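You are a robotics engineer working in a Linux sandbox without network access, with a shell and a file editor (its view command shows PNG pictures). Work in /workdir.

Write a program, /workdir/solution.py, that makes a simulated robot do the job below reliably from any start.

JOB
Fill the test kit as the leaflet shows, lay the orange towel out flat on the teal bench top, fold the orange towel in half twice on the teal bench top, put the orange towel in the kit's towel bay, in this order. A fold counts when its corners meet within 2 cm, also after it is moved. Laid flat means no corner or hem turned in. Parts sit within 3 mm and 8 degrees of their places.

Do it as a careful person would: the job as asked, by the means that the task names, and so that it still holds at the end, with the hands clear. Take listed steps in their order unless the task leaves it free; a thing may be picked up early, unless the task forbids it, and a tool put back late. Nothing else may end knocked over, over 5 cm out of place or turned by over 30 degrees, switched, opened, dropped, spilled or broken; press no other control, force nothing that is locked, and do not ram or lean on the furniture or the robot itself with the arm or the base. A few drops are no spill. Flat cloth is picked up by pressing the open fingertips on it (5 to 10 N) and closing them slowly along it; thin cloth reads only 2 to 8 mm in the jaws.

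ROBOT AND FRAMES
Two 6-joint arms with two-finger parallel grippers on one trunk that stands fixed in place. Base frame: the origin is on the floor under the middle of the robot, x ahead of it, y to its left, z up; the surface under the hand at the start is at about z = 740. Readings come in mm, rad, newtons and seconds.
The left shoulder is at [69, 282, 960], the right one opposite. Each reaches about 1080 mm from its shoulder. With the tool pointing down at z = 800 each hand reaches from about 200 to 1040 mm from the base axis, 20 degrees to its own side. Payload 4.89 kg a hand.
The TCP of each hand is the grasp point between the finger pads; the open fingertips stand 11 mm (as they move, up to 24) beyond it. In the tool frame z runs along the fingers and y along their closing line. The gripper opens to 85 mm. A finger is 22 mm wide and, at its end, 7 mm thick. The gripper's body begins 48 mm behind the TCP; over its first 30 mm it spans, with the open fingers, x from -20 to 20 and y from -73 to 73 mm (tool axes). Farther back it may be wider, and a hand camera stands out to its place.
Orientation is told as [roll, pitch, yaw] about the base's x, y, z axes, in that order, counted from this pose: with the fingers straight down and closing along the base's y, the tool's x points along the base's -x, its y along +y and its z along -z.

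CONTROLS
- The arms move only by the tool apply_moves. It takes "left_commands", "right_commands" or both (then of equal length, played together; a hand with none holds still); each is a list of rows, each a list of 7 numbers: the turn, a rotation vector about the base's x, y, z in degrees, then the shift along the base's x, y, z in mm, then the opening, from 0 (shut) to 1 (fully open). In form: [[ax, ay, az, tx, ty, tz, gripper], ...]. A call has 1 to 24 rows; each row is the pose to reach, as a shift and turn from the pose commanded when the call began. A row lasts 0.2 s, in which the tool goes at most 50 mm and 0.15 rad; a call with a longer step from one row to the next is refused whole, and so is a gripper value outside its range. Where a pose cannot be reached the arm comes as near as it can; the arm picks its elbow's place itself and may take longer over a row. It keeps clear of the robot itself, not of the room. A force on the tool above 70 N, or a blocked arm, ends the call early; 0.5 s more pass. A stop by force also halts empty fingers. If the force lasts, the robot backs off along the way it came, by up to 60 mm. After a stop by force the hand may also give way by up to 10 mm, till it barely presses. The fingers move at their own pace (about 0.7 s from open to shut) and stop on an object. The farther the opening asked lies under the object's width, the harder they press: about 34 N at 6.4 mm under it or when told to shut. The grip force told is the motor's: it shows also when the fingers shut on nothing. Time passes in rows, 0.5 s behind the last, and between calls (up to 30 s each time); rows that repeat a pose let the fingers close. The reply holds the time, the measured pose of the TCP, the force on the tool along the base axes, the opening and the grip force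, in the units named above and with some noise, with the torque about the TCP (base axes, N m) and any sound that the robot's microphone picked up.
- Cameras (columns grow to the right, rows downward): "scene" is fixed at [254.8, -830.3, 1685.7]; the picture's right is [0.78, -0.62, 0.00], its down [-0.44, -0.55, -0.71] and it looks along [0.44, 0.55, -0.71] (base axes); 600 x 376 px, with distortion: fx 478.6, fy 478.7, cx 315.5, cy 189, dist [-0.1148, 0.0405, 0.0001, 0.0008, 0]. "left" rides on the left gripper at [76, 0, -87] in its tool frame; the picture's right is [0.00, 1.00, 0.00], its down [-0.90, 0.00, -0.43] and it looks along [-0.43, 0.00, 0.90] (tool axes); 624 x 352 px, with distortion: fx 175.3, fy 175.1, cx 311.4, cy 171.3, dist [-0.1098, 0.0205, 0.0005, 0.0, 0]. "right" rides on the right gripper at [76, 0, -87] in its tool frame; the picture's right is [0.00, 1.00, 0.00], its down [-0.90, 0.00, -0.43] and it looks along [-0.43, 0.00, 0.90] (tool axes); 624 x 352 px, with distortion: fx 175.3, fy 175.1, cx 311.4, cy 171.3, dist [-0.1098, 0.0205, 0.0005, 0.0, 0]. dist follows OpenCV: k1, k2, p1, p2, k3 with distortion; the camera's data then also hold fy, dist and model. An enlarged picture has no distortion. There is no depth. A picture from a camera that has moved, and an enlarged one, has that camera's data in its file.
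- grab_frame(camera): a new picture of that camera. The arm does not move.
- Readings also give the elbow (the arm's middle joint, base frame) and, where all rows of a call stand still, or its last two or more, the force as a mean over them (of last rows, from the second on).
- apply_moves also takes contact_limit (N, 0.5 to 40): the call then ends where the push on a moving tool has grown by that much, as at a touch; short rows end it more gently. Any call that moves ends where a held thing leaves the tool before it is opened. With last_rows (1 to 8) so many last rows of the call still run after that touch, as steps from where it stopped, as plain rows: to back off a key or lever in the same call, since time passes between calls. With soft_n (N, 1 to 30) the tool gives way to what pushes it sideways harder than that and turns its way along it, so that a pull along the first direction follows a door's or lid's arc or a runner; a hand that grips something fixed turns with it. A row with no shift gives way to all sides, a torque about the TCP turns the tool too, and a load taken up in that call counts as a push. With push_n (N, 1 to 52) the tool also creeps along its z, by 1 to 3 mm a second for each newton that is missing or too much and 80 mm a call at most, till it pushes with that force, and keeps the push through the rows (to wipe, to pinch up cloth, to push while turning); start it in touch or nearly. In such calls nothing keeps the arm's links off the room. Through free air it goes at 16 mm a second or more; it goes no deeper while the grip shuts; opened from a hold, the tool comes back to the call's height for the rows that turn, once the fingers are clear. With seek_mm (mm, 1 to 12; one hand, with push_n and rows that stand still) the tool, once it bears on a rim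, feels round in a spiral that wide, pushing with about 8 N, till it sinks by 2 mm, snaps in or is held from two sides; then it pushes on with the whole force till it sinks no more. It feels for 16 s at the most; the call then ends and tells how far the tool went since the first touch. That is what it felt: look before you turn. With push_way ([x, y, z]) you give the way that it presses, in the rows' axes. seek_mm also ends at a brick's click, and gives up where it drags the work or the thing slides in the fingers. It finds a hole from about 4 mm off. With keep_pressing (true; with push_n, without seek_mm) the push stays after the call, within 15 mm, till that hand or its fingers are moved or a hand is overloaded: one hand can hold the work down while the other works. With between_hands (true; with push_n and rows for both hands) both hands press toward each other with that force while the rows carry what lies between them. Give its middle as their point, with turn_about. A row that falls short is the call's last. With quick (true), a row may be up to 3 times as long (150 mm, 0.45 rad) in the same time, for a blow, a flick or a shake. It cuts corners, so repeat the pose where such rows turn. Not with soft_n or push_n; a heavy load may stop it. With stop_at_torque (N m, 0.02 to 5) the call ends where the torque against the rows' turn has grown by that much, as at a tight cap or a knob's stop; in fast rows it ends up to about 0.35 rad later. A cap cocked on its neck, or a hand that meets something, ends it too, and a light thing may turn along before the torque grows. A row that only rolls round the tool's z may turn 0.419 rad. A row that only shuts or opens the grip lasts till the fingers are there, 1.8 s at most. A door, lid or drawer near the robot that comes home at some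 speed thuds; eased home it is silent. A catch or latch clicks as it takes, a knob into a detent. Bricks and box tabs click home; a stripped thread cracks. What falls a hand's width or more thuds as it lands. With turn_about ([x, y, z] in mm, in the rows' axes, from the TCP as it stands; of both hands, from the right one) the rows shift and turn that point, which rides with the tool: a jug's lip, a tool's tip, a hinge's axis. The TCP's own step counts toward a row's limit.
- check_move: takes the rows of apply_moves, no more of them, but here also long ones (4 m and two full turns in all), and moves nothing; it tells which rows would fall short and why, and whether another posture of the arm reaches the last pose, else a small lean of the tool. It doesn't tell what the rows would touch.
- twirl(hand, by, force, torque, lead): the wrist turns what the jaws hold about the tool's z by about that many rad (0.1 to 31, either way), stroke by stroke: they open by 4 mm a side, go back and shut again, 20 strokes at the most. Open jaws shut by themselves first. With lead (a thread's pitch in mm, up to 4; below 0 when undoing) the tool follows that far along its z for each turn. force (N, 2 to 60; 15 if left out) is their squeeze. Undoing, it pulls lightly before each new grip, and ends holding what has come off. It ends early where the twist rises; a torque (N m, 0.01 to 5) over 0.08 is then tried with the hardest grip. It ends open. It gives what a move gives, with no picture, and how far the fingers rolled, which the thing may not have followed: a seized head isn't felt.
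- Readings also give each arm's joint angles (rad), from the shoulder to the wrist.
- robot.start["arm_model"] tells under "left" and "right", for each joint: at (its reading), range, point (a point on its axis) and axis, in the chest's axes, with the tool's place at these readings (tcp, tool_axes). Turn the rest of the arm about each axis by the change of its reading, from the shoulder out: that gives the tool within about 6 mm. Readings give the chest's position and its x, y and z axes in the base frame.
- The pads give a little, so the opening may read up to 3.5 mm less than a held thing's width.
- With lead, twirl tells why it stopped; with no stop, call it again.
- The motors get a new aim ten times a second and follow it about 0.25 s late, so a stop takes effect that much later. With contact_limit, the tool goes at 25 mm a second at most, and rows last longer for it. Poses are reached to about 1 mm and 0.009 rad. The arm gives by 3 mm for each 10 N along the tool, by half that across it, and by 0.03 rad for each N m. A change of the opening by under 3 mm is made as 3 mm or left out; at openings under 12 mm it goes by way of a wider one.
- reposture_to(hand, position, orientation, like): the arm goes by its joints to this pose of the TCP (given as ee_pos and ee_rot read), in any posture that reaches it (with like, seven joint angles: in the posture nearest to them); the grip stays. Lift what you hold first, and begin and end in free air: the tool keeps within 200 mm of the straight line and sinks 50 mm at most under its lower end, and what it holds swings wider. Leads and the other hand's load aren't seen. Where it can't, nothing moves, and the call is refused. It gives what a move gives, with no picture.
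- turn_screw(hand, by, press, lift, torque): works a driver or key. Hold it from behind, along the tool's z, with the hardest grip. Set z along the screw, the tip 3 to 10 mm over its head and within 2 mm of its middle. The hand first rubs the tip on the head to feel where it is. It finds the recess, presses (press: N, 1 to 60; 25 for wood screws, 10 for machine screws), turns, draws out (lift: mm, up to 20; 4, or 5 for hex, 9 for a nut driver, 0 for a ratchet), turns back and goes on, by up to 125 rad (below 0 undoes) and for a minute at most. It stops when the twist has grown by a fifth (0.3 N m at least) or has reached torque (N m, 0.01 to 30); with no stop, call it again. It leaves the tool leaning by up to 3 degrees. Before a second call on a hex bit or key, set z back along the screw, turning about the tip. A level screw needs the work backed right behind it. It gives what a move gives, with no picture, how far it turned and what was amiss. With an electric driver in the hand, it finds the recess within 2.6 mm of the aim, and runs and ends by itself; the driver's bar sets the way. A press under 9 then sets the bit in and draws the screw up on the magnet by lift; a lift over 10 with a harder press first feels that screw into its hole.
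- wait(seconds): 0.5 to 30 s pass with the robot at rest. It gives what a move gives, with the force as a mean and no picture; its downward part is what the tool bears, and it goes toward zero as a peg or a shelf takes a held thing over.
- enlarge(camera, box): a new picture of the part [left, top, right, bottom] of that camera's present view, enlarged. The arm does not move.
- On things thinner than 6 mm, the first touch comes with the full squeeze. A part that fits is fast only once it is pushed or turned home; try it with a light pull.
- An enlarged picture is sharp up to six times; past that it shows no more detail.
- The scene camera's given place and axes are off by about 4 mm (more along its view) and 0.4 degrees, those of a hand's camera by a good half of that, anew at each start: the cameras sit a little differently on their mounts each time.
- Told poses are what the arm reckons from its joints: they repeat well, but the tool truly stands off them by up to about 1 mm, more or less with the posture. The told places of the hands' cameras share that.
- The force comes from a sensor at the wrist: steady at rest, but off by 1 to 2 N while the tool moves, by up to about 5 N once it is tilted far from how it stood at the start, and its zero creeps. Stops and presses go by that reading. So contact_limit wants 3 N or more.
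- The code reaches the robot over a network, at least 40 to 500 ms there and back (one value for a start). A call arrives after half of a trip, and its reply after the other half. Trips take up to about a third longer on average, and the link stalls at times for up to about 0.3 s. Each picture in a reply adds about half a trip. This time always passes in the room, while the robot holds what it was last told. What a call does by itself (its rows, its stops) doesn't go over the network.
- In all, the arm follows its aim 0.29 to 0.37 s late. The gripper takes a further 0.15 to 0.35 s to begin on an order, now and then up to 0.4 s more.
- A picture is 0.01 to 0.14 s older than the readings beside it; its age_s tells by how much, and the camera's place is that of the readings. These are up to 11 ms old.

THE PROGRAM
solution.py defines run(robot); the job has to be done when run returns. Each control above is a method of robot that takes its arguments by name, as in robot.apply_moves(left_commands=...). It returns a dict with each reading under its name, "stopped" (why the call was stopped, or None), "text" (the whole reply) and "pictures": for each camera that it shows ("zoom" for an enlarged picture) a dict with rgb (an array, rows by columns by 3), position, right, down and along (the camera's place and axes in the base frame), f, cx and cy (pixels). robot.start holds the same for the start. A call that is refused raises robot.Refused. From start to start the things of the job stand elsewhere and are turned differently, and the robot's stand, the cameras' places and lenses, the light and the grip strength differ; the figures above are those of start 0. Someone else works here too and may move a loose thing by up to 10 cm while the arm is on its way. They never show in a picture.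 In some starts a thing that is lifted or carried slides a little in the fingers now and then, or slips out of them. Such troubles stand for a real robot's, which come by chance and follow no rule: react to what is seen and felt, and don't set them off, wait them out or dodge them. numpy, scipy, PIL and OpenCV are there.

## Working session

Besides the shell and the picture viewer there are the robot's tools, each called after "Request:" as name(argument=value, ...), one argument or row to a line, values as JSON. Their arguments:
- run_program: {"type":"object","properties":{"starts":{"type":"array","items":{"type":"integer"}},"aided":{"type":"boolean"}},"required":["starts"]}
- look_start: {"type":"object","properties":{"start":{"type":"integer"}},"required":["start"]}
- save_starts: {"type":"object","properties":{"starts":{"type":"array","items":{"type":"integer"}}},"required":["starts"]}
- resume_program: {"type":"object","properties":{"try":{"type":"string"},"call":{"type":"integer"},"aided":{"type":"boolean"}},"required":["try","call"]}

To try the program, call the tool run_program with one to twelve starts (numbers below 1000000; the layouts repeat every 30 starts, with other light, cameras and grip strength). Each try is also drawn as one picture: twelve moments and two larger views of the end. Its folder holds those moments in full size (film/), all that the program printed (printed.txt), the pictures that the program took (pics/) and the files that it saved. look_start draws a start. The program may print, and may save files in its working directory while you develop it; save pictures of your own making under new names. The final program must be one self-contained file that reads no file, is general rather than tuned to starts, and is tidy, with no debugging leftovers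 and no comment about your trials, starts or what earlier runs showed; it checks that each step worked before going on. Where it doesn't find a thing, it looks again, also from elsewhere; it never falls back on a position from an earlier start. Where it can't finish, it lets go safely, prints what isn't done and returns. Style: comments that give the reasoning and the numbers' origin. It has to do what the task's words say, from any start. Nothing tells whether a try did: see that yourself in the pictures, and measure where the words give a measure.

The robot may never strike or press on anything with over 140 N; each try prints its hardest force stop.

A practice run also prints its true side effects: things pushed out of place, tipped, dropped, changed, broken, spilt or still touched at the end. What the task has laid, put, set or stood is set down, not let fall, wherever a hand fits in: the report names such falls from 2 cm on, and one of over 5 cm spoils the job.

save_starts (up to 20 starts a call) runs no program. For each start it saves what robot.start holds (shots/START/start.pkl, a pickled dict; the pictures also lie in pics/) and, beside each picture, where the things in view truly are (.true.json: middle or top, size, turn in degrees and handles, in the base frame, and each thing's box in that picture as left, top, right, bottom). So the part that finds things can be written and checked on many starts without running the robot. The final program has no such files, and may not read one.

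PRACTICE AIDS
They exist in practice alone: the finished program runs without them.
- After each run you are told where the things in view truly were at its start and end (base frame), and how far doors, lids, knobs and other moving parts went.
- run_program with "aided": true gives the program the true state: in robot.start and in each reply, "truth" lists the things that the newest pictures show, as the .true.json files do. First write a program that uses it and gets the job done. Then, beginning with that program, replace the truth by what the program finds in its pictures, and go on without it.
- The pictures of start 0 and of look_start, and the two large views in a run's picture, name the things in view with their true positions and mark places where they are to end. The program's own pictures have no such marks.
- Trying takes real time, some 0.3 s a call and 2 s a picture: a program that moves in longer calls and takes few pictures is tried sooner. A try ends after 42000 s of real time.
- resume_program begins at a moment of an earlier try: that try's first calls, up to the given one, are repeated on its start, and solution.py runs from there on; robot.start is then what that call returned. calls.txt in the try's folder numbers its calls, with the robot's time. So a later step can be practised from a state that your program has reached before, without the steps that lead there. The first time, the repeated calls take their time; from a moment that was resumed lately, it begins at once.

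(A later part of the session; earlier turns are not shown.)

Request:
run_program(
  starts=[122,123,135,132,147,124,161,133,136,137,139,143],
  aided=true,
)

```text
start 122: the program ran to its end; ended at 561 s after 261 calls; force stops 0; side effects: none; picture: runs/029_start122/film.png
truly, at the start (base frame, mm): blue test gauge middle [578.0, -77.0, 755.0], turned 122.0 degrees; green test gauge middle [658.0, -162.0, 755.0], turned -70.0 degrees; red test gauge middle [707.0, -72.0, 755.0], turned -17.0 degrees; small test adapter middle [604.0, 123.0, 756.0], turned -89.0 degrees; test coupling middle [493.0, -144.0, 758.0], turned -46.0 degrees; medium test adapter middle [532.0, 9.0, 756.0], turned 16.0 degrees; test coupling middle [629.0, 22.0, 758.0], turned 11.0 degrees; large test adapter middle [432.0, -47.0, 756.0], turned -84.0 degrees; test coupling middle [635.0, 73.0, 758.0], turned 38.0 degrees; orange towel middle [518.0, 266.0, 756.0], its own corners [[581.0, 296.0, 741.0], [634.0, 237.0, 749.0], [456.0, 250.0, 741.0], [427.0, 374.0, 744.0]], 39% lying open; teal bench top top [700.0, -20.0, 740.0], turned -90.0 degrees; kit's towel bay top [622.0, -345.0, 744.0], turned -90.0 degrees; test kit case middle [558.0, -345.0, 754.0], turned -90.0 degrees; test kit leaflet middle [903.0, -209.0, 873.0], turned -87.0 degrees
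truly, at the end (base frame, mm): blue test gauge middle [487.0, -278.0, 767.0], turned -92.0 degrees; green test gauge middle [487.0, -344.0, 767.0], turned -90.0 degrees; red test gauge middle [488.0, -413.0, 767.0], turned -91.0 degrees; small test adapter middle [421.0, -294.0, 768.0], turned -85.0 degrees; test coupling middle [422.0, -394.0, 770.0], turned -8.0 degrees; medium test adapter middle [422.0, -360.0, 768.0], turned 26.0 degrees; test coupling middle [423.0, -327.0, 770.0], turned 13.0 degrees; large test adapter middle [422.0, -427.0, 768.0], turned -90.0 degrees; test coupling middle [423.0, -261.0, 770.0], turned 38.0 degrees; orange towel middle [619.0, -346.0, 748.0], its own corners [[550.0, -271.0, 752.0], [550.0, -273.0, 748.0], [555.0, -276.0, 745.0], [551.0, -279.0, 752.0]], 27% lying open; teal bench top top [700.0, -20.0, 740.0], turned -90.0 degrees; kit's towel bay top [622.0, -345.0, 744.0], turned -90.0 degrees; test kit case middle [558.0, -345.0, 754.0], turned -90.0 degrees; test kit leaflet middle [903.0, -209.0, 873.0], turned -87.0 degrees
Done: the kit is full, and the towel lies folded in its bay.
kit9@279 0.39 0.58 0.95b6 W W W 0.95b4 F1 0.50[p6] P 0.49[p6] F2 0.26[g10] P 0.26[g19] ST 0.26[g10]

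start 123: the program ran to its end; ended at 512 s after 259 calls; force stops 0; side effects: none; picture: runs/029_start123/film.png
truly, at the start (base frame, mm): blue test gauge middle [688.0, -179.0, 755.0], turned -108.0 degrees; green test gauge middle [569.0, -178.0, 755.0], turned 5.0 degrees; red test gauge middle [600.0, -274.0, 755.0], turned 57.0 degrees; small test adapter middle [809.0, -110.0, 756.0], turned -131.0 degrees; test coupling middle [797.0, -241.0, 758.0], turned 157.0 degrees; medium test adapter middle [470.0, -296.0, 756.0], turned -24.0 degrees; test coupling middle [473.0, -30.0, 758.0], turned -33.0 degrees; large test adapter middle [795.0, -163.0, 756.0], turned -92.0 degrees; test coupling middle [593.0, -27.0, 758.0], turned 95.0 degrees; orange towel middle [568.0, 126.0, 755.0], its own corners [[624.0, 176.0, 741.0], [682.0, 121.0, 765.0], [490.0, 68.0, 741.0], [459.0, 184.0, 741.0]], 40% lying open; teal bench top top [750.0, -120.0, 740.0], turned -90.0 degrees; kit's towel bay top [672.0, -445.0, 744.0], turned -90.0 degrees; test kit case middle [608.0, -445.0, 754.0], turned -90.0 degrees
truly, at the end (base frame, mm): blue test gauge middle [538.0, -377.0, 767.0], turned -91.0 degrees; green test gauge middle [537.0, -446.0, 767.0], turned -86.0 degrees; red test gauge middle [538.0, -513.0, 767.0], turned -89.0 degrees; small test adapter middle [473.0, -393.0, 768.0], turned -93.0 degrees; test coupling middle [473.0, -494.0, 770.0], turned 153.0 degrees; medium test adapter middle [472.0, -461.0, 768.0], turned -30.0 degrees; test coupling middle [473.0, -427.0, 770.0], turned -33.0 degrees; large test adapter middle [473.0, -528.0, 768.0], turned -90.0 degrees; test coupling middle [472.0, -361.0, 770.0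], turned 96.0 degrees; orange towel middle [668.0, -440.0, 748.0], its own corners [[605.0, -368.0, 745.0], [597.0, -377.0, 753.0], [600.0, -368.0, 748.0], [602.0, -367.0, 747.0]], 27% lying open; teal bench top top [750.0, -120.0, 740.0], turned -90.0 degrees; kit's towel bay top [672.0, -445.0, 744.0], turned -90.0 degrees; test kit case middle [608.0, -445.0, 754.0], turned -90.0 degrees; test kit leaflet middle [963.0, -246.0, 873.0], turned -85.0 degrees
Done: the kit is full, and the towel lies folded in its bay.
kit9@264 0.38 0.55 0.87 0.95b5 F1 0.50[p7] P 0.49[p7] F2 0.26[g13] P 0.26[g21] ST 0.26[g14]

start 135: the program ran to its end; ended at 533 s after 230 calls; force stops 0; side effects: none; picture: runs/029_start135/film.png
truly, at the start (base frame, mm): blue test gauge middle [536.0, -30.0, 755.0], turned 47.0 degrees; green test gauge middle [625.0, -132.0, 755.0], turned 149.0 degrees; red test gauge middle [540.0, -194.0, 755.0], turned -18.0 degrees; small test adapter middle [592.0, -256.0, 756.0], turned -91.0 degrees; test coupling middle [699.0, -297.0, 758.0], turned -70.0 degrees; medium test adapter middle [547.0, -272.0, 756.0], turned 77.0 degrees; test coupling middle [698.0, -179.0, 758.0], turned 156.0 degrees; large test adapter middle [766.0, -149.0, 756.0], turned 170.0 degrees; test coupling middle [705.0, -128.0, 758.0], turned 130.0 degrees; orange towel middle [584.0, 161.0, 754.0], its own corners [[639.0, 150.0, 741.0], [686.0, 97.0, 744.0], [500.0, 177.0, 741.0], [582.0, 249.0, 767.0]], 33% lying open; teal bench top top [750.0, -120.0, 740.0], turned -90.0 degrees; kit's towel bay top [672.0, -445.0, 744.0], turned -90.0 degrees; test kit case middle [608.0, -445.0, 754.0], turned -90.0 degrees; test kit leaflet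 middle [968.0, -192.0, 873.0], turned -88.0 degrees
truly, at the end (base frame, mm): blue test gauge middle [537.0, -378.0, 767.0], turned -89.0 degrees; green test gauge middle [536.0, -445.0, 767.0], turned -93.0 degrees; red test gauge middle [537.0, -514.0, 767.0], turned -89.0 degrees; small test adapter middle [472.0, -394.0, 768.0], turned -91.0 degrees; test coupling middle [471.0, -494.0, 770.0], turned -70.0 degrees; medium test adapter middle [471.0, -460.0, 768.0], turned 91.0 degrees; test coupling middle [472.0, -428.0, 770.0], turned 157.0 degrees; large test adapter middle [471.0, -528.0, 768.0], turned 144.0 degrees; test coupling middle [472.0, -362.0, 770.0], turned 130.0 degrees; orange towel middle [667.0, -441.0, 748.0], its own corners [[599.0, -370.0, 750.0], [597.0, -370.0, 748.0], [602.0, -370.0, 745.0], [598.0, -377.0, 751.0]], 27% lying open; teal bench top top [750.0, -120.0, 740.0], turned -90.0 degrees; kit's towel bay top [672.0, -445.0, 744.0], turned -90.0 degrees; test kit case middle [608.0, -445.0, 754.0], turned -90.0 degrees
Done: the kit is full, and the towel lies folded in its bay.
kit9@245 0.31 0.61 0.90 0.95b4 F1 0.49[p9] P 0.48[p9] F2 0.25[g9] P 0.26[g19] ST 0.25[g10]

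start 132: the program ran to its end; ended at 410 s after 220 calls; force stops 0; side effects: none; picture: runs/029_start132/film.png
truly, at the start (base frame, mm): blue test gauge middle [579.0, -103.0, 755.0], turned -78.0 degrees; green test gauge middle [646.0, -204.0, 755.0], turned -47.0 degrees; red test gauge middle [555.0, -189.0, 755.0], turned -6.0 degrees; small test adapter middle [697.0, -76.0, 756.0], turned 151.0 degrees; test coupling middle [453.0, -97.0, 758.0], turned 21.0 degrees; medium test adapter middle [562.0, -300.0, 756.0], turned -107.0 degrees; test coupling middle [480.0, -211.0, 758.0], turned 95.0 degrees; large test adapter middle [612.0, -289.0, 756.0], turned -92.0 degrees; test coupling middle [388.0, -155.0, 758.0], turned 120.0 degrees; orange towel middle [509.0, 97.0, 755.0], its own corners [[558.0, 114.0, 741.0], [613.0, 55.0, 743.0], [409.0, 82.0, 741.0], [513.0, 177.0, 746.0]], 32% lying open; teal bench top top [700.0, -120.0, 740.0], turned -90.0 degrees; kit's towel bay top [622.0, -445.0, 744.0], turned -90.0 degrees; test kit case middle [558.0, -445.0, 754.0], turned -90.0 degrees
truly, at the end (base frame, mm): blue test gauge middle [488.0, -377.0, 767.0], turned -89.0 degrees; green test gauge middle [488.0, -445.0, 767.0], turned -88.0 degrees; red test gauge middle [488.0, -513.0, 767.0], turned -90.0 degrees; small test adapter middle [423.0, -393.0, 768.0], turned 150.0 degrees; test coupling middle [423.0, -361.0, 770.0], turned 21.0 degrees; medium test adapter middle [422.0, -459.0, 768.0], turned -89.0 degrees; test coupling middle [422.0, -492.0, 770.0], turned 95.0 degrees; large test adapter middle [423.0, -527.0, 768.0], turned -87.0 degrees; test coupling middle [423.0, -427.0, 770.0],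 turned 120.0 degrees; orange towel middle [621.0, -443.0, 748.0], its own corners [[552.0, -369.0, 747.0], [549.0, -375.0, 747.0], [554.0, -374.0, 745.0], [553.0, -375.0, 751.0]], 26% lying open; teal bench top top [700.0, -120.0, 740.0], turned -90.0 degrees; kit's towel bay top [622.0, -445.0, 744.0], turned -90.0 degrees; test kit case middle [558.0, -445.0, 754.0], turned -90.0 degrees; test kit leaflet middle [894.0, -338.0, 873.0], turned -80.0 degrees
Done: the kit is full, and the towel lies folded in its bay.
kit9@164 0.31 0.58 0.94b8 W W W 0.96b3 F1 0.49[p9] P 0.48[p9] F2 0.25[g11] P 0.25[g15] ST 0.26[g7]

start 147: the program ran to its end; ended at 418 s after 220 calls; force stops 0; side effects: none; picture: runs/029_start147/film.png
truly, at the start (base frame, mm): blue test gauge middle [399.0, -154.0, 755.0], turned 54.0 degrees; green test gauge middle [717.0, -213.0, 755.0], turned 107.0 degrees; red test gauge middle [638.0, -19.0, 755.0], turned -123.0 degrees; small test adapter middle [640.0, -180.0, 756.0], turned 105.0 degrees; test coupling middle [517.0, -293.0, 758.0], turned 174.0 degrees; medium test adapter middle [681.0, -104.0, 756.0], turned 47.0 degrees; test coupling middle [620.0, -243.0, 758.0], turned -84.0 degrees; large test adapter middle [403.0, -290.0, 756.0], turned 113.0 degrees; test coupling middle [623.0, -91.0, 758.0], turned -40.0 degrees; orange towel middle [552.0, 182.0, 756.0], its own corners [[610.0, 203.0, 741.0], [663.0, 137.0, 754.0], [455.0, 149.0, 741.0], [442.0, 278.0, 741.0]], 37% lying open; teal bench top top [700.0, -120.0, 740.0], turned -90.0 degrees; kit's towel bay top [622.0, -445.0, 744.0], turned -90.0 degrees; test kit case middle [558.0, -445.0, 754.0], turned -90.0 degrees
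truly, at the end (base frame, mm): blue test gauge middle [487.0, -377.0, 767.0], turned -90.0 degrees; green test gauge middle [486.0, -444.0, 767.0], turned -87.0 degrees; red test gauge middle [488.0, -513.0, 767.0], turned -94.0 degrees; small test adapter middle [422.0, -392.0, 768.0], turned 92.0 degrees; test coupling middle [422.0, -493.0, 770.0], turned 175.0 degrees; medium test adapter middle [423.0, -461.0, 768.0], turned 29.0 degrees; test coupling middle [422.0, -427.0, 770.0], turned -84.0 degrees; large test adapter middle [423.0, -527.0, 768.0], turned 147.0 degrees; test coupling middle [423.0, -361.0, 770.0], turned -40.0 degrees; orange towel middle [620.0, -441.0, 751.0], its own corners [[545.0, -387.0, 746.0], [549.0, -396.0, 745.0], [551.0, -369.0, 747.0], [548.0, -368.0, 745.0]], 27% lying open; teal bench top top [700.0, -120.0, 740.0], turned -90.0 degrees; kit's towel bay top [622.0, -445.0, 744.0], turned -90.0 degrees; test kit case middle [558.0, -445.0, 754.0], turned -90.0 degrees; test kit leaflet middle [889.0, -196.0, 873.0], turned -92.0 degrees
Done: the kit is full, and the towel lies folded in its bay.
kit9@180 0.36 0.65 0.95b10 W W W 0.95b8 F1 0.49[p9] P 0.49[p14] F2 0.26[g21] P 0.26[g20] ST 0.26[g28]

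start 124: the program ran to its end; ended at 434 s after 233 calls; force stops 0; side effects: none; picture: runs/029_start124/film.png
truly, at the start (base frame, mm): blue test gauge middle [656.0, -119.0, 755.0], turned 16.0 degrees; green test gauge middle [528.0, -83.0, 755.0], turned -138.0 degrees; red test gauge middle [543.0, 32.0, 755.0], turned 65.0 degrees; small test adapter middle [368.0, -9.0, 756.0], turned 133.0 degrees; test coupling middle [377.0, 61.0, 758.0], turned -124.0 degrees; medium test adapter middle [377.0, -83.0, 756.0], turned 130.0 degrees; test coupling middle [662.0, -31.0, 758.0], turned 139.0 degrees; large test adapter middle [665.0, -195.0, 756.0], turned 72.0 degrees; test coupling middle [440.0, 17.0, 758.0], turned -30.0 degrees; orange towel middle [427.0, 246.0, 753.0], its own corners [[481.0, 307.0, 741.0], [555.0, 263.0, 755.0], [341.0, 159.0, 741.0], [312.0, 299.0, 742.0]], 43% lying open; teal bench top top [600.0, -20.0, 740.0], turned -90.0 degrees; kit's towel bay top [522.0, -345.0, 744.0], turned -90.0 degrees; test kit leaflet middle [813.0, -195.0, 873.0], turned -90.0 degrees; test kit case middle [458.0, -345.0, 754.0], turned -90.0 degrees
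truly, at the end (base frame, mm): blue test gauge middle [388.0, -278.0, 767.0], turned -88.0 degrees; green test gauge middle [387.0, -345.0, 767.0], turned -89.0 degrees; red test gauge middle [387.0, -414.0, 767.0], turned -89.0 degrees; small test adapter middle [323.0, -293.0, 768.0], turned 149.0 degrees; test coupling middle [323.0, -327.0, 770.0], turned -121.0 degrees; medium test adapter middle [323.0, -361.0, 768.0], turned 153.0 degrees; test coupling middle [323.0, -261.0, 770.0], turned 138.0 degrees; large test adapter middle [322.0, -428.0, 768.0], turned 93.0 degrees; test coupling middle [323.0, -393.0, 770.0], turned 21.0 degrees; orange towel middle [521.0, -340.0, 750.0], its own corners [[452.0, -266.0, 749.0], [450.0, -274.0, 746.0], [455.0, -268.0, 745.0], [454.0, -274.0, 751.0]], 26% lying open; teal bench top top [600.0, -20.0, 740.0], turned -90.0 degrees; kit's towel bay top [522.0, -345.0, 744.0], turned -90.0 degrees; test kit case middle [458.0, -345.0, 754.0], turned -90.0 degrees; test kit leaflet middle [813.0, -195.0, 873.0], turned -90.0 degrees
Done: the kit is full, and the towel lies folded in its bay.
kit9@206 0.41 0.70 0.94b7 W W 0.94b5 F1 0.49[p9] P 0.48[p9] F2 0.24[g16] P 0.25[g15] ST 0.25[g9]

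start 161: the program ran to its end; ended at 748 s after 347 calls; force stops 0; side effects: none; picture: runs/029_start161/film.png
truly, at the start (base frame, mm): blue test gauge middle [337.0, -27.0, 755.0], turned -151.0 degrees; green test gauge middle [566.0, -119.0, 755.0], turned -114.0 degrees; red test gauge middle [481.0, 24.0, 755.0], turned 85.0 degrees; small test adapter middle [571.0, -254.0, 756.0], turned -44.0 degrees; test coupling middle [591.0, -52.0, 758.0], turned -157.0 degrees; medium test adapter middle [331.0, -148.0, 756.0], turned 15.0 degrees; test coupling middle [445.0, -95.0, 758.0], turned -14.0 degrees; large test adapter middle [515.0, -247.0, 756.0], turned 86.0 degrees; test coupling middle [495.0, -134.0, 758.0], turned -37.0 degrees; orange towel middle [402.0, 125.0, 758.0], its own corners [[458.0, 141.0, 741.0], [507.0, 86.0, 765.0], [302.0, 96.0, 741.0], [382.0, 212.0, 765.0]], 31% lying open; teal bench top top [600.0, -70.0, 740.0], turned -90.0 degrees; kit's towel bay top [522.0, -395.0, 744.0], turned -90.0 degrees; test kit case middle [458.0, -395.0, 754.0], turned -90.0 degrees; test kit leaflet middle [764.0, -44.0, 873.0], turned -93.0 degrees
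truly, at the end (base frame, mm): blue test gauge middle [387.0, -327.0, 767.0], turned -91.0 degrees; green test gauge middle [388.0, -395.0, 767.0], turned -92.0 degrees; red test gauge middle [388.0, -463.0, 767.0], turned -90.0 degrees; small test adapter middle [322.0, -343.0, 768.0], turned -32.0 degrees; test coupling middle [322.0, -310.0, 770.0], turned -158.0 degrees; medium test adapter middle [322.0, -410.0, 768.0], turned 25.0 degrees; test coupling middle [323.0, -377.0, 770.0], turned -12.0 degrees; large test adapter middle [323.0, -478.0, 768.0], turned 90.0 degrees; test coupling middle [323.0, -443.0, 770.0], turned -10.0 degrees; orange towel middle [519.0, -393.0, 748.0], its own corners [[451.0, -319.0, 747.0], [449.0, -324.0, 750.0], [455.0, -327.0, 745.0], [448.0, -326.0, 746.0]], 27% lying open; teal bench top top [600.0, -70.0, 740.0], turned -90.0 degrees; kit's towel bay top [522.0, -395.0, 744.0], turned -90.0 degrees; test kit case middle [458.0, -395.0, 754.0], turned -90.0 degrees
Done: the kit is full, and the towel lies folded in its bay.
kit9@206 0.29 0.60 0.46 0.66 0.88 0.93b4 F1 0.48[p22] P 0.48[p26] F2 0.24[g29] 0.24[g29] D 0.18 D 0.40 0.86 0.95b6 W W 0.95b5 F1 0.49[p8] P 0.48[p8] F2 0.25[g15] P 0.25[g12] ST 0.26[g9]

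start 133: the program ran to its end; ended at 686 s after 321 calls; force stops 0; side effects: none; picture: runs/029_start133/film.png
truly, at the start (base frame, mm): blue test gauge middle [505.0, -143.0, 755.0], turned -114.0 degrees; green test gauge middle [393.0, -1.0, 755.0], turned 79.0 degrees; red test gauge middle [665.0, -7.0, 755.0], turned 11.0 degrees; small test adapter middle [465.0, -61.0, 756.0], turned -81.0 degrees; test coupling middle [398.0, -63.0, 758.0], turned -6.0 degrees; medium test adapter middle [460.0, -4.0, 756.0], turned -167.0 degrees; test coupling middle [607.0, -107.0, 758.0], turned 122.0 degrees; large test adapter middle [409.0, -241.0, 756.0], turned -155.0 degrees; test coupling middle [524.0, -250.0, 758.0], turned -102.0 degrees; orange towel middle [494.0, 166.0, 757.0], its own corners [[534.0, 209.0, 741.0], [609.0, 166.0, 750.0], [422.0, 135.0, 741.0], [432.0, 255.0, 741.0]], 30% lying open; teal bench top top [650.0, -70.0, 740.0], turned -90.0 degrees; kit's towel bay top [572.0, -395.0, 744.0], turned -90.0 degrees; test kit case middle [508.0, -395.0, 754.0], turned -90.0 degrees; test kit leaflet middle [839.0, -52.0, 873.0], turned -90.0 degrees
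truly, at the end (base frame, mm): blue test gauge middle [438.0, -326.0, 767.0], turned -92.0 degrees; green test gauge middle [438.0, -395.0, 767.0], turned -92.0 degrees; red test gauge middle [438.0, -463.0, 767.0], turned -89.0 degrees; small test adapter middle [372.0, -343.0, 768.0], turned -91.0 degrees; test coupling middle [373.0, -310.0, 770.0], turned -6.0 degrees; medium test adapter middle [374.0, -409.0, 768.0], turned -153.0 degrees; test coupling middle [372.0, -376.0, 770.0], turned 118.0 degrees; large test adapter middle [374.0, -477.0, 768.0], turned -150.0 degrees; test coupling middle [373.0, -443.0, 770.0], turned -102.0 degrees; orange towel middle [572.0, -397.0, 749.0], its own corners [[508.0, -331.0, 745.0], [502.0, -328.0, 752.0], [505.0, -321.0, 746.0], [501.0, -330.0, 747.0]], 26% lying open; teal bench top top [650.0, -70.0, 740.0], turned -90.0 degrees; kit's towel bay top [572.0, -395.0, 744.0], turned -90.0 degrees; test kit case middle [508.0, -395.0, 754.0], turned -90.0 degrees
Done: the kit is full, and the towel lies folded in its bay.
kit9@178 0.29 0.48 0.61 0.94b4 F1 0.49[p6] P 0.48[p11] P 0.46[p14] F2x 0.46 D 0.38 0.39 0.44 0.48 0.96b10 W W 0.97b7 F1 0.49[p6] P 0.49[p8] F2 0.25[g13] P 0.26[g12] ST 0.27[g10]

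start 136: the program ran to its end; ended at 396 s after 207 calls; force stops 0; side effects: none; picture: runs/029_start136/film.png
truly, at the start (base frame, mm): blue test gauge middle [645.0, 38.0, 755.0], turned -42.0 degrees; green test gauge middle [547.0, -166.0, 755.0], turned 48.0 degrees; red test gauge middle [534.0, 26.0, 755.0], turned -108.0 degrees; small test adapter middle [637.0, -92.0, 756.0], turned 103.0 degrees; test coupling middle [507.0, -98.0, 758.0], turned -44.0 degrees; medium test adapter middle [472.0, -148.0, 756.0], turned 157.0 degrees; test coupling middle [616.0, -172.0, 758.0], turned -44.0 degrees; large test adapter middle [770.0, -78.0, 756.0], turned 65.0 degrees; test coupling middle [672.0, -189.0, 758.0], turned -27.0 degrees; orange towel middle [530.0, 191.0, 751.0], its own corners [[589.0, 204.0, 741.0], [652.0, 159.0, 744.0], [440.0, 160.0, 741.0], [393.0, 281.0, 741.0]], 43% lying open; teal bench top top [700.0, -70.0, 740.0], turned -90.0 degrees; kit's towel bay top [622.0, -395.0, 744.0], turned -90.0 degrees; test kit case middle [558.0, -395.0, 754.0], turned -90.0 degrees
truly, at the end (base frame, mm): blue test gauge middle [488.0, -327.0, 767.0], turned -90.0 degrees; green test gauge middle [487.0, -395.0, 767.0], turned -88.0 degrees; red test gauge middle [488.0, -463.0, 767.0], turned -92.0 degrees; small test adapter middle [421.0, -342.0, 768.0], turned 92.0 degrees; test coupling middle [422.0, -311.0, 770.0], turned -43.0 degrees; medium test adapter middle [422.0, -410.0, 768.0], turned 151.0 degrees; test coupling middle [423.0, -443.0, 770.0], turned -43.0 degrees; large test adapter middle [422.0, -477.0, 768.0], turned 91.0 degrees; test coupling middle [422.0, -377.0, 770.0], turned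 -27.0 degrees; orange towel middle [619.0, -391.0, 749.0], its own corners [[556.0, -324.0, 745.0], [550.0, -325.0, 751.0], [548.0, -316.0, 751.0], [551.0, -323.0, 748.0]], 27% lying open; teal bench top top [700.0, -70.0, 740.0], turned -90.0 degrees; kit's towel bay top [622.0, -395.0, 744.0], turned -90.0 degrees; test kit case middle [558.0, -395.0, 754.0], turned -90.0 degrees
Done: the kit is full, and the towel lies folded in its bay.
kit9@178 0.41 0.73 0.96b4 F1 0.49[p8] P 0.49[p9] F2 0.26[g13] P 0.26[g13] ST 0.26[g13]

start 137: the program ran to its end; ended at 459 s after 218 calls; force stops 0; side effects: none; picture: runs/029_start137/film.png
truly, at the start (base frame, mm): blue test gauge middle [618.0, -99.0, 755.0], turned -22.0 degrees; green test gauge middle [466.0, -49.0, 755.0], turned -100.0 degrees; red test gauge middle [719.0, -109.0, 755.0], turned -52.0 degrees; small test adapter middle [697.0, -37.0, 756.0], turned -98.0 degrees; test coupling middle [505.0, -145.0, 758.0], turned 154.0 degrees; medium test adapter middle [667.0, 24.0, 756.0], turned 166.0 degrees; test coupling middle [553.0, 77.0, 758.0], turned 134.0 degrees; large test adapter middle [625.0, 121.0, 756.0], turned -161.0 degrees; test coupling middle [741.0, -31.0, 758.0], turned 154.0 degrees; orange towel middle [547.0, 290.0, 753.0], its own corners [[613.0, 325.0, 741.0], [653.0, 243.0, 754.0], [456.0, 255.0, 741.0], [522.0, 376.0, 749.0]], 39% lying open; teal bench top top [750.0, 30.0, 740.0], turned -90.0 degrees; kit's towel bay top [672.0, -295.0, 744.0], turned -90.0 degrees; test kit case middle [608.0, -295.0, 754.0], turned -90.0 degrees; test kit leaflet middle [926.0, -72.0, 873.0], turned -91.0 degrees
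truly, at the end (base frame, mm): blue test gauge middle [537.0, -226.0, 767.0], turned -88.0 degrees; green test gauge middle [538.0, -295.0, 767.0], turned -90.0 degrees; red test gauge middle [537.0, -363.0, 767.0], turned -90.0 degrees; small test adapter middle [473.0, -243.0, 768.0], turned -88.0 degrees; test coupling middle [472.0, -344.0, 770.0], turned 155.0 degrees; medium test adapter middle [472.0, -310.0, 768.0], turned 152.0 degrees; test coupling middle [472.0, -212.0, 770.0], turned 134.0 degrees; large test adapter middle [472.0, -377.0, 768.0], turned -149.0 degrees; test coupling middle [472.0, -277.0, 770.0], turned 154.0 degrees; orange towel middle [670.0, -292.0, 749.0], its own corners [[604.0, -229.0, 745.0], [603.0, -223.0, 750.0], [603.0, -215.0, 745.0], [599.0, -228.0, 746.0]], 26% lying open; teal bench top top [750.0, 30.0, 740.0], turned -90.0 degrees; kit's towel bay top [672.0, -295.0, 744.0], turned -90.0 degrees; test kit case middle [608.0, -295.0, 754.0], turned -90.0 degrees; test kit leaflet middle [926.0, -72.0, 873.0], turned -91.0 degrees
Done: the kit is full, and the towel lies folded in its bay.
kit9@185 0.36 0.75 0.87 0.95b2 F1 0.49[p9] P 0.49[p8] F2 0.25[g19] P 0.26[g19] ST 0.27[g14]

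start 139: the program ran to its end; ended at 482 s after 223 calls; force stops 0; side effects: none; picture: runs/029_start139/film.png
truly, at the start (base frame, mm): blue test gauge middle [650.0, -148.0, 755.0], turned 31.0 degrees; green test gauge middle [760.0, -87.0, 755.0], turned -123.0 degrees; red test gauge middle [642.0, 13.0, 755.0], turned -114.0 degrees; small test adapter middle [597.0, 88.0, 756.0], turned 130.0 degrees; test coupling middle [679.0, -68.0, 758.0], turned 130.0 degrees; medium test adapter middle [513.0, -36.0, 756.0], turned -78.0 degrees; test coupling middle [505.0, -171.0, 758.0], turned 90.0 degrees; large test adapter middle [395.0, -49.0, 756.0], turned -72.0 degrees; test coupling middle [601.0, -73.0, 758.0], turned 60.0 degrees; orange towel middle [541.0, 179.0, 753.0], its own corners [[597.0, 203.0, 741.0], [659.0, 167.0, 748.0], [469.0, 152.0, 741.0], [417.0, 250.0, 741.0]], 36% lying open; teal bench top top [700.0, -20.0, 740.0], turned -90.0 degrees; kit's towel bay top [622.0, -345.0, 744.0], turned -90.0 degrees; test kit case middle [558.0, -345.0, 754.0], turned -90.0 degrees
truly, at the end (base frame, mm): blue test gauge middle [488.0, -277.0, 767.0], turned -89.0 degrees; green test gauge middle [487.0, -344.0, 767.0], turned -93.0 degrees; red test gauge middle [488.0, -413.0, 767.0], turned -92.0 degrees; small test adapter middle [422.0, -293.0, 768.0], turned 149.0 degrees; test coupling middle [422.0, -261.0, 770.0], turned 130.0 degrees; medium test adapter middle [422.0, -360.0, 768.0], turned -92.0 degrees; test coupling middle [423.0, -392.0, 770.0], turned 97.0 degrees; large test adapter middle [422.0, -427.0, 768.0], turned -92.0 degrees; test coupling middle [423.0, -327.0, 770.0], turned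 59.0 degrees; orange towel middle [619.0, -343.0, 747.0], its own corners [[549.0, -272.0, 746.0], [552.0, -278.0, 745.0], [550.0, -274.0, 750.0], [551.0, -269.0, 747.0]], 27% lying open; teal bench top top [700.0, -20.0, 740.0], turned -90.0 degrees; kit's towel bay top [622.0, -345.0, 744.0], turned -90.0 degrees; test kit case middle [558.0, -345.0, 754.0], turned -90.0 degrees; test kit leaflet middle [920.0, -137.0, 873.0], turned -89.0 degrees
Done: the kit is full, and the towel lies folded in its bay.
kit9@236 0.35 0.70 0.95b6 W 0.96b3 F1 0.48[p7] P 0.48[p13] F2 0.25[g12] P 0.25[g12] ST 0.26[g9]

start 143: the program ran to its end; ended at 550 s after 265 calls; force stops 0; side effects: none; picture: runs/029_start143/film.png
truly, at the start (base frame, mm): blue test gauge middle [717.0, 43.0, 755.0], turned 93.0 degrees; green test gauge middle [793.0, -233.0, 755.0], turned -23.0 degrees; red test gauge middle [745.0, -140.0, 755.0], turned 50.0 degrees; small test adapter middle [594.0, 27.0, 756.0], turned 160.0 degrees; test coupling middle [633.0, -158.0, 758.0], turned 30.0 degrees; medium test adapter middle [661.0, -104.0, 756.0], turned 41.0 degrees; test coupling middle [586.0, -27.0, 758.0], turned 2.0 degrees; large test adapter middle [457.0, -136.0, 756.0], turned -91.0 degrees; test coupling middle [615.0, -210.0, 758.0], turned -174.0 degrees; orange towel middle [630.0, 194.0, 755.0], its own corners [[684.0, 212.0, 741.0], [739.0, 153.0, 742.0], [552.0, 202.0, 741.0], [617.0, 267.0, 757.0]], 33% lying open; teal bench top top [750.0, -70.0, 740.0], turned -90.0 degrees; kit's towel bay top [672.0, -395.0, 744.0], turned -90.0 degrees; test kit case middle [608.0, -395.0, 754.0], turned -90.0 degrees
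truly, at the end (base frame, mm): blue test gauge middle [538.0, -326.0, 767.0], turned -89.0 degrees; green test gauge middle [537.0, -396.0, 767.0], turned -87.0 degrees; red test gauge middle [538.0, -462.0, 767.0], turned -88.0 degrees; small test adapter middle [472.0, -343.0, 768.0], turned 151.0 degrees; test coupling middle [473.0, -443.0, 770.0], turned 29.0 degrees; medium test adapter middle [473.0, -410.0, 768.0], turned 27.0 degrees; test coupling middle [473.0, -311.0, 770.0], turned 3.0 degrees; large test adapter middle [473.0, -477.0, 768.0], turned -87.0 degrees; test coupling middle [473.0, -376.0, 770.0], turned 56.0 degrees; orange towel middle [670.0, -391.0, 749.0], its own corners [[600.0, -326.0, 746.0], [600.0, -330.0, 745.0], [605.0, -317.0, 752.0], [602.0, -314.0, 746.0]], 26% lying open; teal bench top top [750.0, -70.0, 740.0], turned -90.0 degrees; kit's towel bay top [672.0, -395.0, 744.0], turned -90.0 degrees; test kit case middle [608.0, -395.0, 754.0], turned -90.0 degrees; test kit leaflet middle [961.0, -172.0, 873.0], turned -88.0 degrees
Done: the kit is full, and the towel lies folded in its bay.
kit9@283 0.32 0.47 0.91b22 0.95b4 F1 0.49[p6] P 0.48[p13] F2 0.25[g18] P 0.26[g18] ST 0.26[g16]
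```

```bash
cd /workdir
cat dev/t20.py dev/t23.py dev/t24.py; python3 dev/t20.py 029 flat first_fold second_fold stow; python3 dev/t23.py 029
```

```text
"""RUN: outline statistics against true gaps after each fold; F2 layer offsets"""
import sys,glob,re,numpy as np
def parse(run):
    L=open(run+'/log.txt').read().splitlines(); last=None; C=None; out=[]
    for l in L:
        m=re.match(r'(first_fold|second_fold|stow|lay_flat) ->',l)
        if m: last=m[1] if 'False' not in l else None
        m=re.match(r'\s+#\d+ pic(\d+) \w+ (\[\[.*\]\]) open ([\d.]+)',l)
        if m: C=np.array(eval(m[2]),float); n=int(m[1]); op=float(m[3])
        if l.startswith('observe ->'):
            S=eval(l.split('->')[1]); q=S[3]
            if last in('first_fold','second_fold','stow'): out.append((last,n,S[1],q[1],max(q[2]),q[3],C,op))
            last=None
        if l.startswith('lay_flat ->'): out.append(('flat',n,S[1],q[1],max(q[2]),q[3],C,op))
    return out
d=lambda C,i,j:np.linalg.norm(C[i]-C[j])
if __name__=='__main__':
  rows=[(r.split('start')[1],*o) for p in sys.argv[1].split(',') for r in sorted(glob.glob('/workdir/runs/'+p+'_start*')) for o in parse(r)]
  for kind in sys.argv[2:]:
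    print(kind)
    for r,k,n,share,L,b,rag,C,op in rows:
        if k!=kind: continue
        g=min(max(d(C,0,1),d(C,2,3)),max(d(C,0,3),d(C,1,2))) if k=='first_fold' else max(d(C,i,j) for i in range(4) for j in range(4))
        extra=''
        if k=='flat': g=C[:,2].max()-740; extra=op
        if k=='second_fold':
            o=np.argsort(C[:,2]); pairs=[(0,1),(2,3)] if 0 else None
            extra=(C-C[o[0]]).astype(int)[o[1:]].tolist()
        print(f' {r} p{n} {share:.3f}',[int(x) for x in L],f'b{b:.0f} r{rag:.0f} g{g:.0f}',extra)
"""RUN: corner offsets by layer (B, L2, L3, T); v toward the corner side, u toward the free edge"""
import sys; sys.path.insert(0,'/workdir/dev')
from t20 import *
A=[]
for r in sorted(glob.glob('/workdir/runs/'+sys.argv[1]+'_start*')):
    ev=[e for e in parse(r) if e[0]!='flat']
    for a,b,c in zip(ev,ev[1:],ev[2:]):
        if (a[0],b[0],c[0])!=('first_fold','second_fold','stow'): continue
        C=a[6]; o=np.argsort(C[:,1]); near,far=o[:2],o[2:]
        B,L2=near[np.argsort(C[near,2])]
        T=[k for k in far if (k-B)%2==1][0]; L3=[k for k in far if k!=T][0]
        order=[B,L2,L3,T]
        f1=[C[L2]-C[B],C[L3]-C[T]]
        s=(b[6][order]-b[6][B])*(1,-1,1); e=(c[6][order]-c[6][B])*(-1,1,1)
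        print(r[-3:],'F1',np.array(f1)[:,:2].astype(int).tolist(),'F2',s[1:].astype(int).tolist(),'end',e[1:].astype(int).tolist())
        if np.abs(e).max()<25: A.append((s[1:],e[1:]))
A=np.array(A); print(A.mean(0).round(1).tolist(),A.std(0).round(1).tolist())
"""RUN_startS:first-last ... rectified towel pictures with true corners"""
import sys; sys.path.insert(0,'/workdir/dev')
from t18 import *
ims=[]
for a in sys.argv[2:]:
    run,span=a.split(':'); S=shots('runs/'+run); lo,hi=map(int,span.split('-'))
    for n in range(lo,min(hi+1,len(S))):
        if S[n]['tag']!='observe': continue
        v=view(S[n]); sh=find_towel(v)
        if sh is None or not sh.whole: continue
        pl=Plan(v,sh.middle-190,sh.middle+190,742,1.4); im=np.ascontiguousarray(pl.rgb[::-1,:,::-1])
        for k,c in enumerate(corners(S[n])):
            p=pl.cell(v.on_plane(v.pixels(c),742)); cv2.putText(im,'%d:%d'%(k,c[2]-740),(int(p[0])-3,int(im.shape[0]-1-p[1])+3),0,0.35,(255,0,0),1)
        cv2.putText(im,run[-3:]+' p%d'%n,(2,14),0,0.5,(0,255,255),1); ims.append(im)
mont(ims,'/workdir/out/a.png',int(sys.argv[1]),272,272)
flat
 122 p48 0.954 [290, 294, 295, 289] b4 r4 g2 1.0
 123 p48 0.954 [290, 298, 293, 289] b5 r3 g3 0.99
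 124 p41 0.943 [295, 290, 287, 291] b5 r6 g2 1.0
 132 p38 0.956 [291, 290, 293, 296] b3 r4 g2 1.0
 133 p38 0.945 [291, 293, 289, 291] b4 r5 g3 0.99
 133 p48 0.968 [295, 297, 295, 290] b6 r4 g3 1.0
 135 p41 0.952 [296, 291, 294, 290] b4 r2 g2 0.99
 136 p37 0.961 [291, 296, 295, 292] b4 r3 g2 0.99
 137 p38 0.954 [290, 295, 291, 292] b2 r3 g8 0.99
 139 p41 0.957 [293, 290, 294, 294] b3 r2 g4 1.0
 143 p48 0.950 [291, 290, 291, 293] b4 r3 g5 0.99
 147 p38 0.952 [288, 289, 295, 296] b8 r8 g5 1.0
 161 p43 0.934 [285, 287, 295, 288] b4 r5 g12 0.97
 161 p53 0.950 [294, 294, 289, 292] b5 r3 g4 0.99
first_fold
 122 p49 0.495 [146, 298, 150, 297] b4 r3 g6 
 123 p49 0.496 [297, 149, 299, 149] b5 r2 g7 
 124 p42 0.489 [296, 146, 295, 149] b5 r3 g9 
 132 p39 0.491 [148, 293, 147, 296] b4 r3 g9 
 133 p39 0.488 [146, 293, 151, 294] b5 r4 g6 
 133 p49 0.495 [295, 149, 298, 149] b5 r2 g6 
 135 p42 0.490 [294, 150, 293, 148] b4 r3 g9 
 136 p38 0.493 [146, 296, 149, 298] b5 r3 g8 
 137 p39 0.492 [148, 294, 149, 297] b3 r2 g9 
 139 p42 0.481 [293, 145, 293, 147] b3 r3 g7 
 143 p49 0.487 [147, 295, 147, 296] b4 r2 g6 
 147 p39 0.492 [298, 147, 295, 148] b4 r3 g9 
 161 p44 0.480 [298, 145, 291, 145] b9 r5 g22 
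 161 p54 0.487 [146, 296, 148, 294] b5 r2 g8 
second_fold
 122 p52 0.256 [155, 149, 149, 150] b3 r1 g10 [[4, 0, 3], [3, -5, 8], [0, 1, 8]]
 123 p52 0.255 [154, 150, 150, 149] b5 r2 g13 [[2, 1, 1], [4, -2, 3], [6, 7, 9]]
 124 p45 0.245 [150, 142, 147, 152] b6 r3 g16 [[4, 5, 1], [0, -10, 4], [-3, -2, 6]]
 132 p42 0.252 [153, 147, 148, 150] b4 r2 g11 [[5, 4, 1], [1, -6, 3], [-2, -1, 6]]
 133 p52 0.252 [155, 148, 147, 151] b7 r6 g13 [[2, -11, 0], [7, 1, 1], [2, -5, 8]]
 135 p45 0.252 [154, 146, 148, 151] b4 r1 g9 [[6, 2, 2], [1, -4, 6], [1, 2, 7]]
 136 p41 0.255 [151, 154, 147, 150] b5 r3 g13 [[3, 1, 1], [3, -12, 4], [0, -2, 6]]
 137 p42 0.251 [153, 148, 147, 149] b8 r4 g19 [[-4, -17, 0], [3, 1, 1], [-4, -9, 8]]
 139 p45 0.250 [149, 154, 146, 148] b5 r1 g12 [[4, -4, 2], [1, -12, 2], [1, -8, 4]]
 143 p52 0.250 [152, 146, 150, 149] b5 r2 g18 [[0, -3, 2], [-4, -16, 2], [-8, -14, 7]]
 147 p42 0.255 [150, 153, 148, 151] b5 r2 g21 [[0, -21, 0], [5, -6, 1], [-2, -21, 3]]
 161 p47 0.236 [158, 146, 134, 146] b10 r7 g29 [[2, -10, 2], [6, -4, 2], [-20, -16, 3]]
 161 p57 0.249 [155, 146, 146, 151] b8 r3 g15 [[-1, 12, 0], [4, 14, 1], [1, 7, 4]]
stow
 122 p55 0.258 [150, 151, 152, 153] b4 r1 g10 
 123 p55 0.256 [152, 149, 152, 152] b6 r2 g14 
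 124 p48 0.246 [152, 153, 151, 139] b7 r2 g9 
 132 p45 0.264 [152, 153, 157, 152] b5 r2 g7 
 133 p55 0.270 [154, 155, 158, 153] b6 r4 g10 
 135 p48 0.253 [147, 152, 151, 150] b4 r3 g10 
 136 p44 0.264 [150, 152, 153, 157] b6 r3 g13 
 137 p45 0.266 [153, 153, 157, 152] b8 r4 g14 
 139 p48 0.261 [152, 152, 155, 149] b5 r2 g9 
 143 p56 0.264 [152, 153, 159, 149] b5 r4 g16 
 147 p45 0.256 [157, 153, 146, 150] b5 r3 g28 
 161 p60 0.261 [149, 153, 158, 150] b8 r4 g9 
122 F1 [[5, 0], [6, -1]] F2 [[4, 0, 3], [3, 5, 8], [0, -1, 8]] end [[5, 3, 3], [5, 5, 7], [4, -3, 7]]
123 F1 [[5, 4], [2, 1]] F2 [[2, -1, 1], [4, 2, 3], [6, -7, 9]] end [[3, 1, 2], [5, 0, 3], [8, -9, 8]]
124 F1 [[6, 6], [6, 3]] F2 [[4, -5, 1], [0, 10, 4], [-3, 2, 6]] end [[5, -6, 1], [3, 2, 4], [1, -6, 6]]
132 F1 [[7, 5], [5, 1]] F2 [[5, -4, 1], [1, 6, 3], [-2, 1, 6]] end [[5, -1, 2], [2, 5, 2], [1, -1, 6]]
133 F1 [[6, 2], [2, 0]] F2 [[7, -1, 1], [2, 11, 0], [2, 5, 8]] end [[7, 1, 2], [3, 10, 1], [6, 3, 7]]
135 F1 [[8, 4], [3, 1]] F2 [[6, -2, 2], [1, 4, 6], [1, -2, 7]] end [[5, 0, 3], [3, 0, 5], [4, -7, 6]]
136 F1 [[6, 3], [6, 5]] F2 [[3, -1, 1], [3, 12, 4], [0, 2, 6]] end [[5, 1, 3], [8, 8, 6], [6, -1, 6]]
137 F1 [[3, 2], [4, -2]] F2 [[3, -1, 1], [-4, 17, 0], [-4, 9, 8]] end [[5, 1, 1], [1, 14, 0], [1, 6, 5]]
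139 F1 [[6, -4], [2, -3]] F2 [[4, 4, 2], [1, 12, 2], [1, 8, 4]] end [[3, 6, 1], [1, 9, 2], [2, 4, 5]]
143 F1 [[0, -4], [5, -3]] F2 [[0, 3, 2], [-4, 16, 2], [-8, 14, 7]] end [[0, 4, 1], [-2, 16, 1], [-5, 13, 7]]
147 F1 [[-6, 7], [-4, 3]] F2 [[-5, -6, -1], [-7, 15, 2], [-5, 15, -1]] end [[-4, -9, -1], [-6, 18, 1], [-3, 19, -1]]
161 F1 [[7, 3], [3, 2]] F2 [[5, -2, 1], [1, 12, 0], [2, 5, 4]] end [[7, 1, 1], [4, 8, 2], [6, 3, 5]]
[[[3.2, -1.3, 1.2], [0.1, 10.2, 2.8], [-0.8, 4.2, 6.0]], [[3.8, 0.2, 1.6], [2.2, 7.9, 2.8], [2.6, 1.8, 5.6]]] [[[3.0, 2.8, 0.9], [3.2, 4.7, 2.3], [3.6, 6.2, 2.6]], [[3.0, 3.9, 1.1], [3.4, 5.7, 2.1], [3.7, 7.9, 2.2]]]
```

```bash
cd /workdir; python3 dev/t23.py 027; awk '/^second_fold \(/,/^second_fold ->/' runs/029_start147/log.txt | cut -c1-330
```

```text
120 F1 [[6, 6], [4, 0]] F2 [[5, -3, 2], [6, 2, 4], [5, -6, 7]] end [[5, -1, 3], [7, 1, 5], [7, -8, 8]]
121 F1 [[3, -1], [7, 1]] F2 [[2, 1, 2], [8, 8, 2], [4, 3, 5]] end [[1, 2, 1], [8, 7, 3], [5, 2, 5]]
123 F1 [[4, -2], [3, 0]] F2 [[4, 2, 3], [5, 3, 5], [5, -3, 8]] end [[47, -13, 5], [48, -10, 11], [48, -15, 12]]
125 F1 [[4, 4], [3, 2]] F2 [[3, -4, 1], [1, 3, 5], [1, -5, 9]] end [[6, -4, 1], [7, -4, 5], [9, -14, 9]]
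126 F1 [[4, -1], [5, 0]] F2 [[3, 1, 5], [3, 5, 10], [-1, 2, 10]] end [[2, 3, 4], [3, 4, 9], [1, -2, 9]]
127 F1 [[6, 5], [6, 2]] F2 [[4, -4, 2], [5, 4, 4], [0, -4, 7]] end [[2, -2, 2], [5, -1, 4], [2, -10, 6]]
128 F1 [[3, -3], [-2, -1]] F2 [[4, 3, 1], [3, 4, 3], [5, 1, 5]] end [[2, 4, 1], [4, 3, 2], [6, -4, 6]]
129 F1 [[4, -4], [3, -5]] F2 [[4, 4, 1], [0, 9, 2], [0, 5, 6]] end [[2, 4, 1], [1, 7, 2], [2, 2, 7]]
130 F1 [[6, 6], [2, 0]] F2 [[5, -7, 1], [4, 0, 2], [4, -6, 6]] end [[7, -6, 1], [8, -7, 2], [11, -14, 6]]
131 F1 [[5, -4], [0, -7]] F2 [[5, 3, 2], [3, 0, 6], [4, 1, 7]] end [[4, 4, 2], [4, -1, 6], [5, -1, 8]]
135 F1 [[4, 4], [5, 0]] F2 [[5, -3, 1], [2, 2, 3], [-2, -6, 7]] end [[35, -25, 0], [35, -20, 9], [35, -29, 12]]
[[[3.9, -0.7, 1.9], [3.7, 3.9, 4.2], [2.4, -1.0, 6.9]], [[3.4, 0.4, 1.8], [5.2, 1.0, 4.2], [5.3, -5.4, 7.1]]] [[[1.0, 3.7, 1.2], [2.3, 3.0, 2.4], [2.3, 4.0, 1.6]], [[2.0, 3.6, 1.0], [2.3, 4.5, 2.2], [3.2, 5.9, 1.4]]]
second_fold ('Q', [298.0, 147.0, 295.0, 148.0], [2.1, 4.0, 1.6, 1.2], 2.7) 
pick_up ('Q', [298.0, 147.0, 295.0, 148.0], [2.1, 4.0, 1.6, 1.2], 2.7) 300.0 90 31.0 12.0 1.5 
slide ('Q', [298.0, 147.0, 295.0, 148.0], [2.1, 4.0, 1.6, 1.2], 2.7) 90 31.0 
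  #177 t323.4 r1542 n16 L[480.6, 334.1, 849.7] F[-0.6, 0.4, -0.7] w85.1 R[450.2, -330.8, 1049.5] F[0.4, 0.3, 0.7] w85.1  
  #178 t324.5 r1546 n2 L[481.3, 333.7, 760.4] F[-0.7, 0.3, 0.2] w85.1  
  #179 t326.3 r1555 n7 contact_limit=3 L[481.1, 333.8, 753.1] F[-1.0, 0.6, 1.2] w85.1 stopped in row 6 (left hand): the force on the tool changed by as much as was asked; the commanded pose now li 
  #180 t327.5 r1563 n2 push_n=3 L[481.0, 358.0, 753.4] F[-0.7, -1.0, 2.2] w85.1  
  #181 t329.6 r1576 n7 push_n=3 L[481.4, 436.9, 753.1] F[-0.6, -0.7, 2.9] w85.1  
  #182 t331.2 r1582 n4 L[480.8, 437.0, 838.0] F[-0.9, -0.1, -1.0] w85.1  
slide -> True
observe 
  #183 t334.7 r1588 n14 L[496.9, 356.2, 1079.4] F[-0.4, 0.6, -1.0] w85.1 R[450.4, -330.9, 1049.7] F[-0.1, 0.8, 0.5] w85.1  
  #184 pic40 left [[556, 207, 741], [551, 212, 741], [553, 500, 726], [556, 503, 739]] open 0.51 top 751.0
observe -> ('S', 0.493, [484.0, 352.2], ('Q', [298.0, 149.0, 293.0, 148.0], [0.3, 3.8, 0.4, 3.9], 2.7))
take_edge ('Q', [298.0, 149.0, 293.0, 148.0], [0.3, 3.8, 0.4, 3.9], 2.7) 12.0 1.5 
  #185 t337.8 r1596 n9 L[495.8, 499.4, 846.1] F[-0.5, -1.3, -0.3] w85.1 R[450.6, -330.7, 1049.6] F[0.4, 0.2, -0.9] w85.1   [[556, 207, 741], [551, 212, 741], [553, 500, 726], [556, 503, 739]]
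  #186 t339.2 r1599 n3 L[496.3, 499.4, 760.9] F[-0.1, -1.1, -0.4] w85.1   [[556, 207, 741], [551, 212, 741], [553, 500, 726], [556, 503, 739]]
  #187 t342.0 r1607 n4 contact_limit=8 L[496.1, 457.9, 743.7] F[-0.8, -0.1, -0.8] w85.1   [[556, 207, 741], [551, 212, 741], [553, 500, 726], [556, 503, 740]]
  #188 t344.1 r1623 n7 L[495.3, 481.6, 779.0] F[-0.6, -0.7, -1.0] w49.9   [[556, 207, 741], [551, 212, 741], [550, 506, 750], [552, 502, 751]]
  #189 t345.7 r1637 n4 L[496.5, 501.7, 764.4] F[-0.7, -1.9, 3.5] w2.9   [[558, 212, 741], [553, 218, 741], [550, 508, 753], [553, 507, 759]]
  #190 t346.7 r1648 n1 L[496.5, 501.8, 764.4] F[-0.4, -1.7, 3.5] w2.9   [[558, 212, 741], [553, 218, 741], [550, 508, 753], [553, 507, 759]]
take_edge -> [[496.5, 484.4], 89.73]
pick_up -> [('Q', [298.0, 149.0, 293.0, 148.0], [0.3, 3.8, 0.4, 3.9], 2.7), [496.5, 484.4], 89.73]
  #191 t349.4 r1685 n10 L[495.9, 363.0, 881.4] F[-1.0, 1.1, -0.9] w2.9   [[558, 212, 741], [553, 217, 741], [549, 378, 879], [553, 370, 880]]
  #192 pic41 left [[558, 212, 741], [553, 217, 741], [549, 376, 879], [553, 367, 880]] open 0.31 top 880.0
  #193 t352.9 r1734 n11 L[493.9, 202.5, 770.1] F[-1.3, 2.4, -0.5] w2.9   [[558, 206, 743], [553, 212, 741], [548, 208, 776], [551, 195, 760]]
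  #194 t354.3 r1750 n3 L[494.0, 216.5, 779.2] F[-0.7, 1.4, -1.4] w34.6   [[558, 206, 742], [553, 212, 741], [549, 196, 765], [551, 194, 760]]
  #195 t356.9 r1764 n9 L[493.7, 166.6, 849.2] F[-0.9, 1.9, -1.7] w34.6   [[558, 206, 742], [553, 212, 741], [551, 191, 744], [553, 191, 741]]
second_fold -> True
```

```bash
cd /workdir; python3 dev/t24.py 5 029_start147:36-45 029_start137:38-45; python3 -c "
from PIL import Image; print(Image.open('out/a.png').size)"
```

```text
(1360, 816)
```

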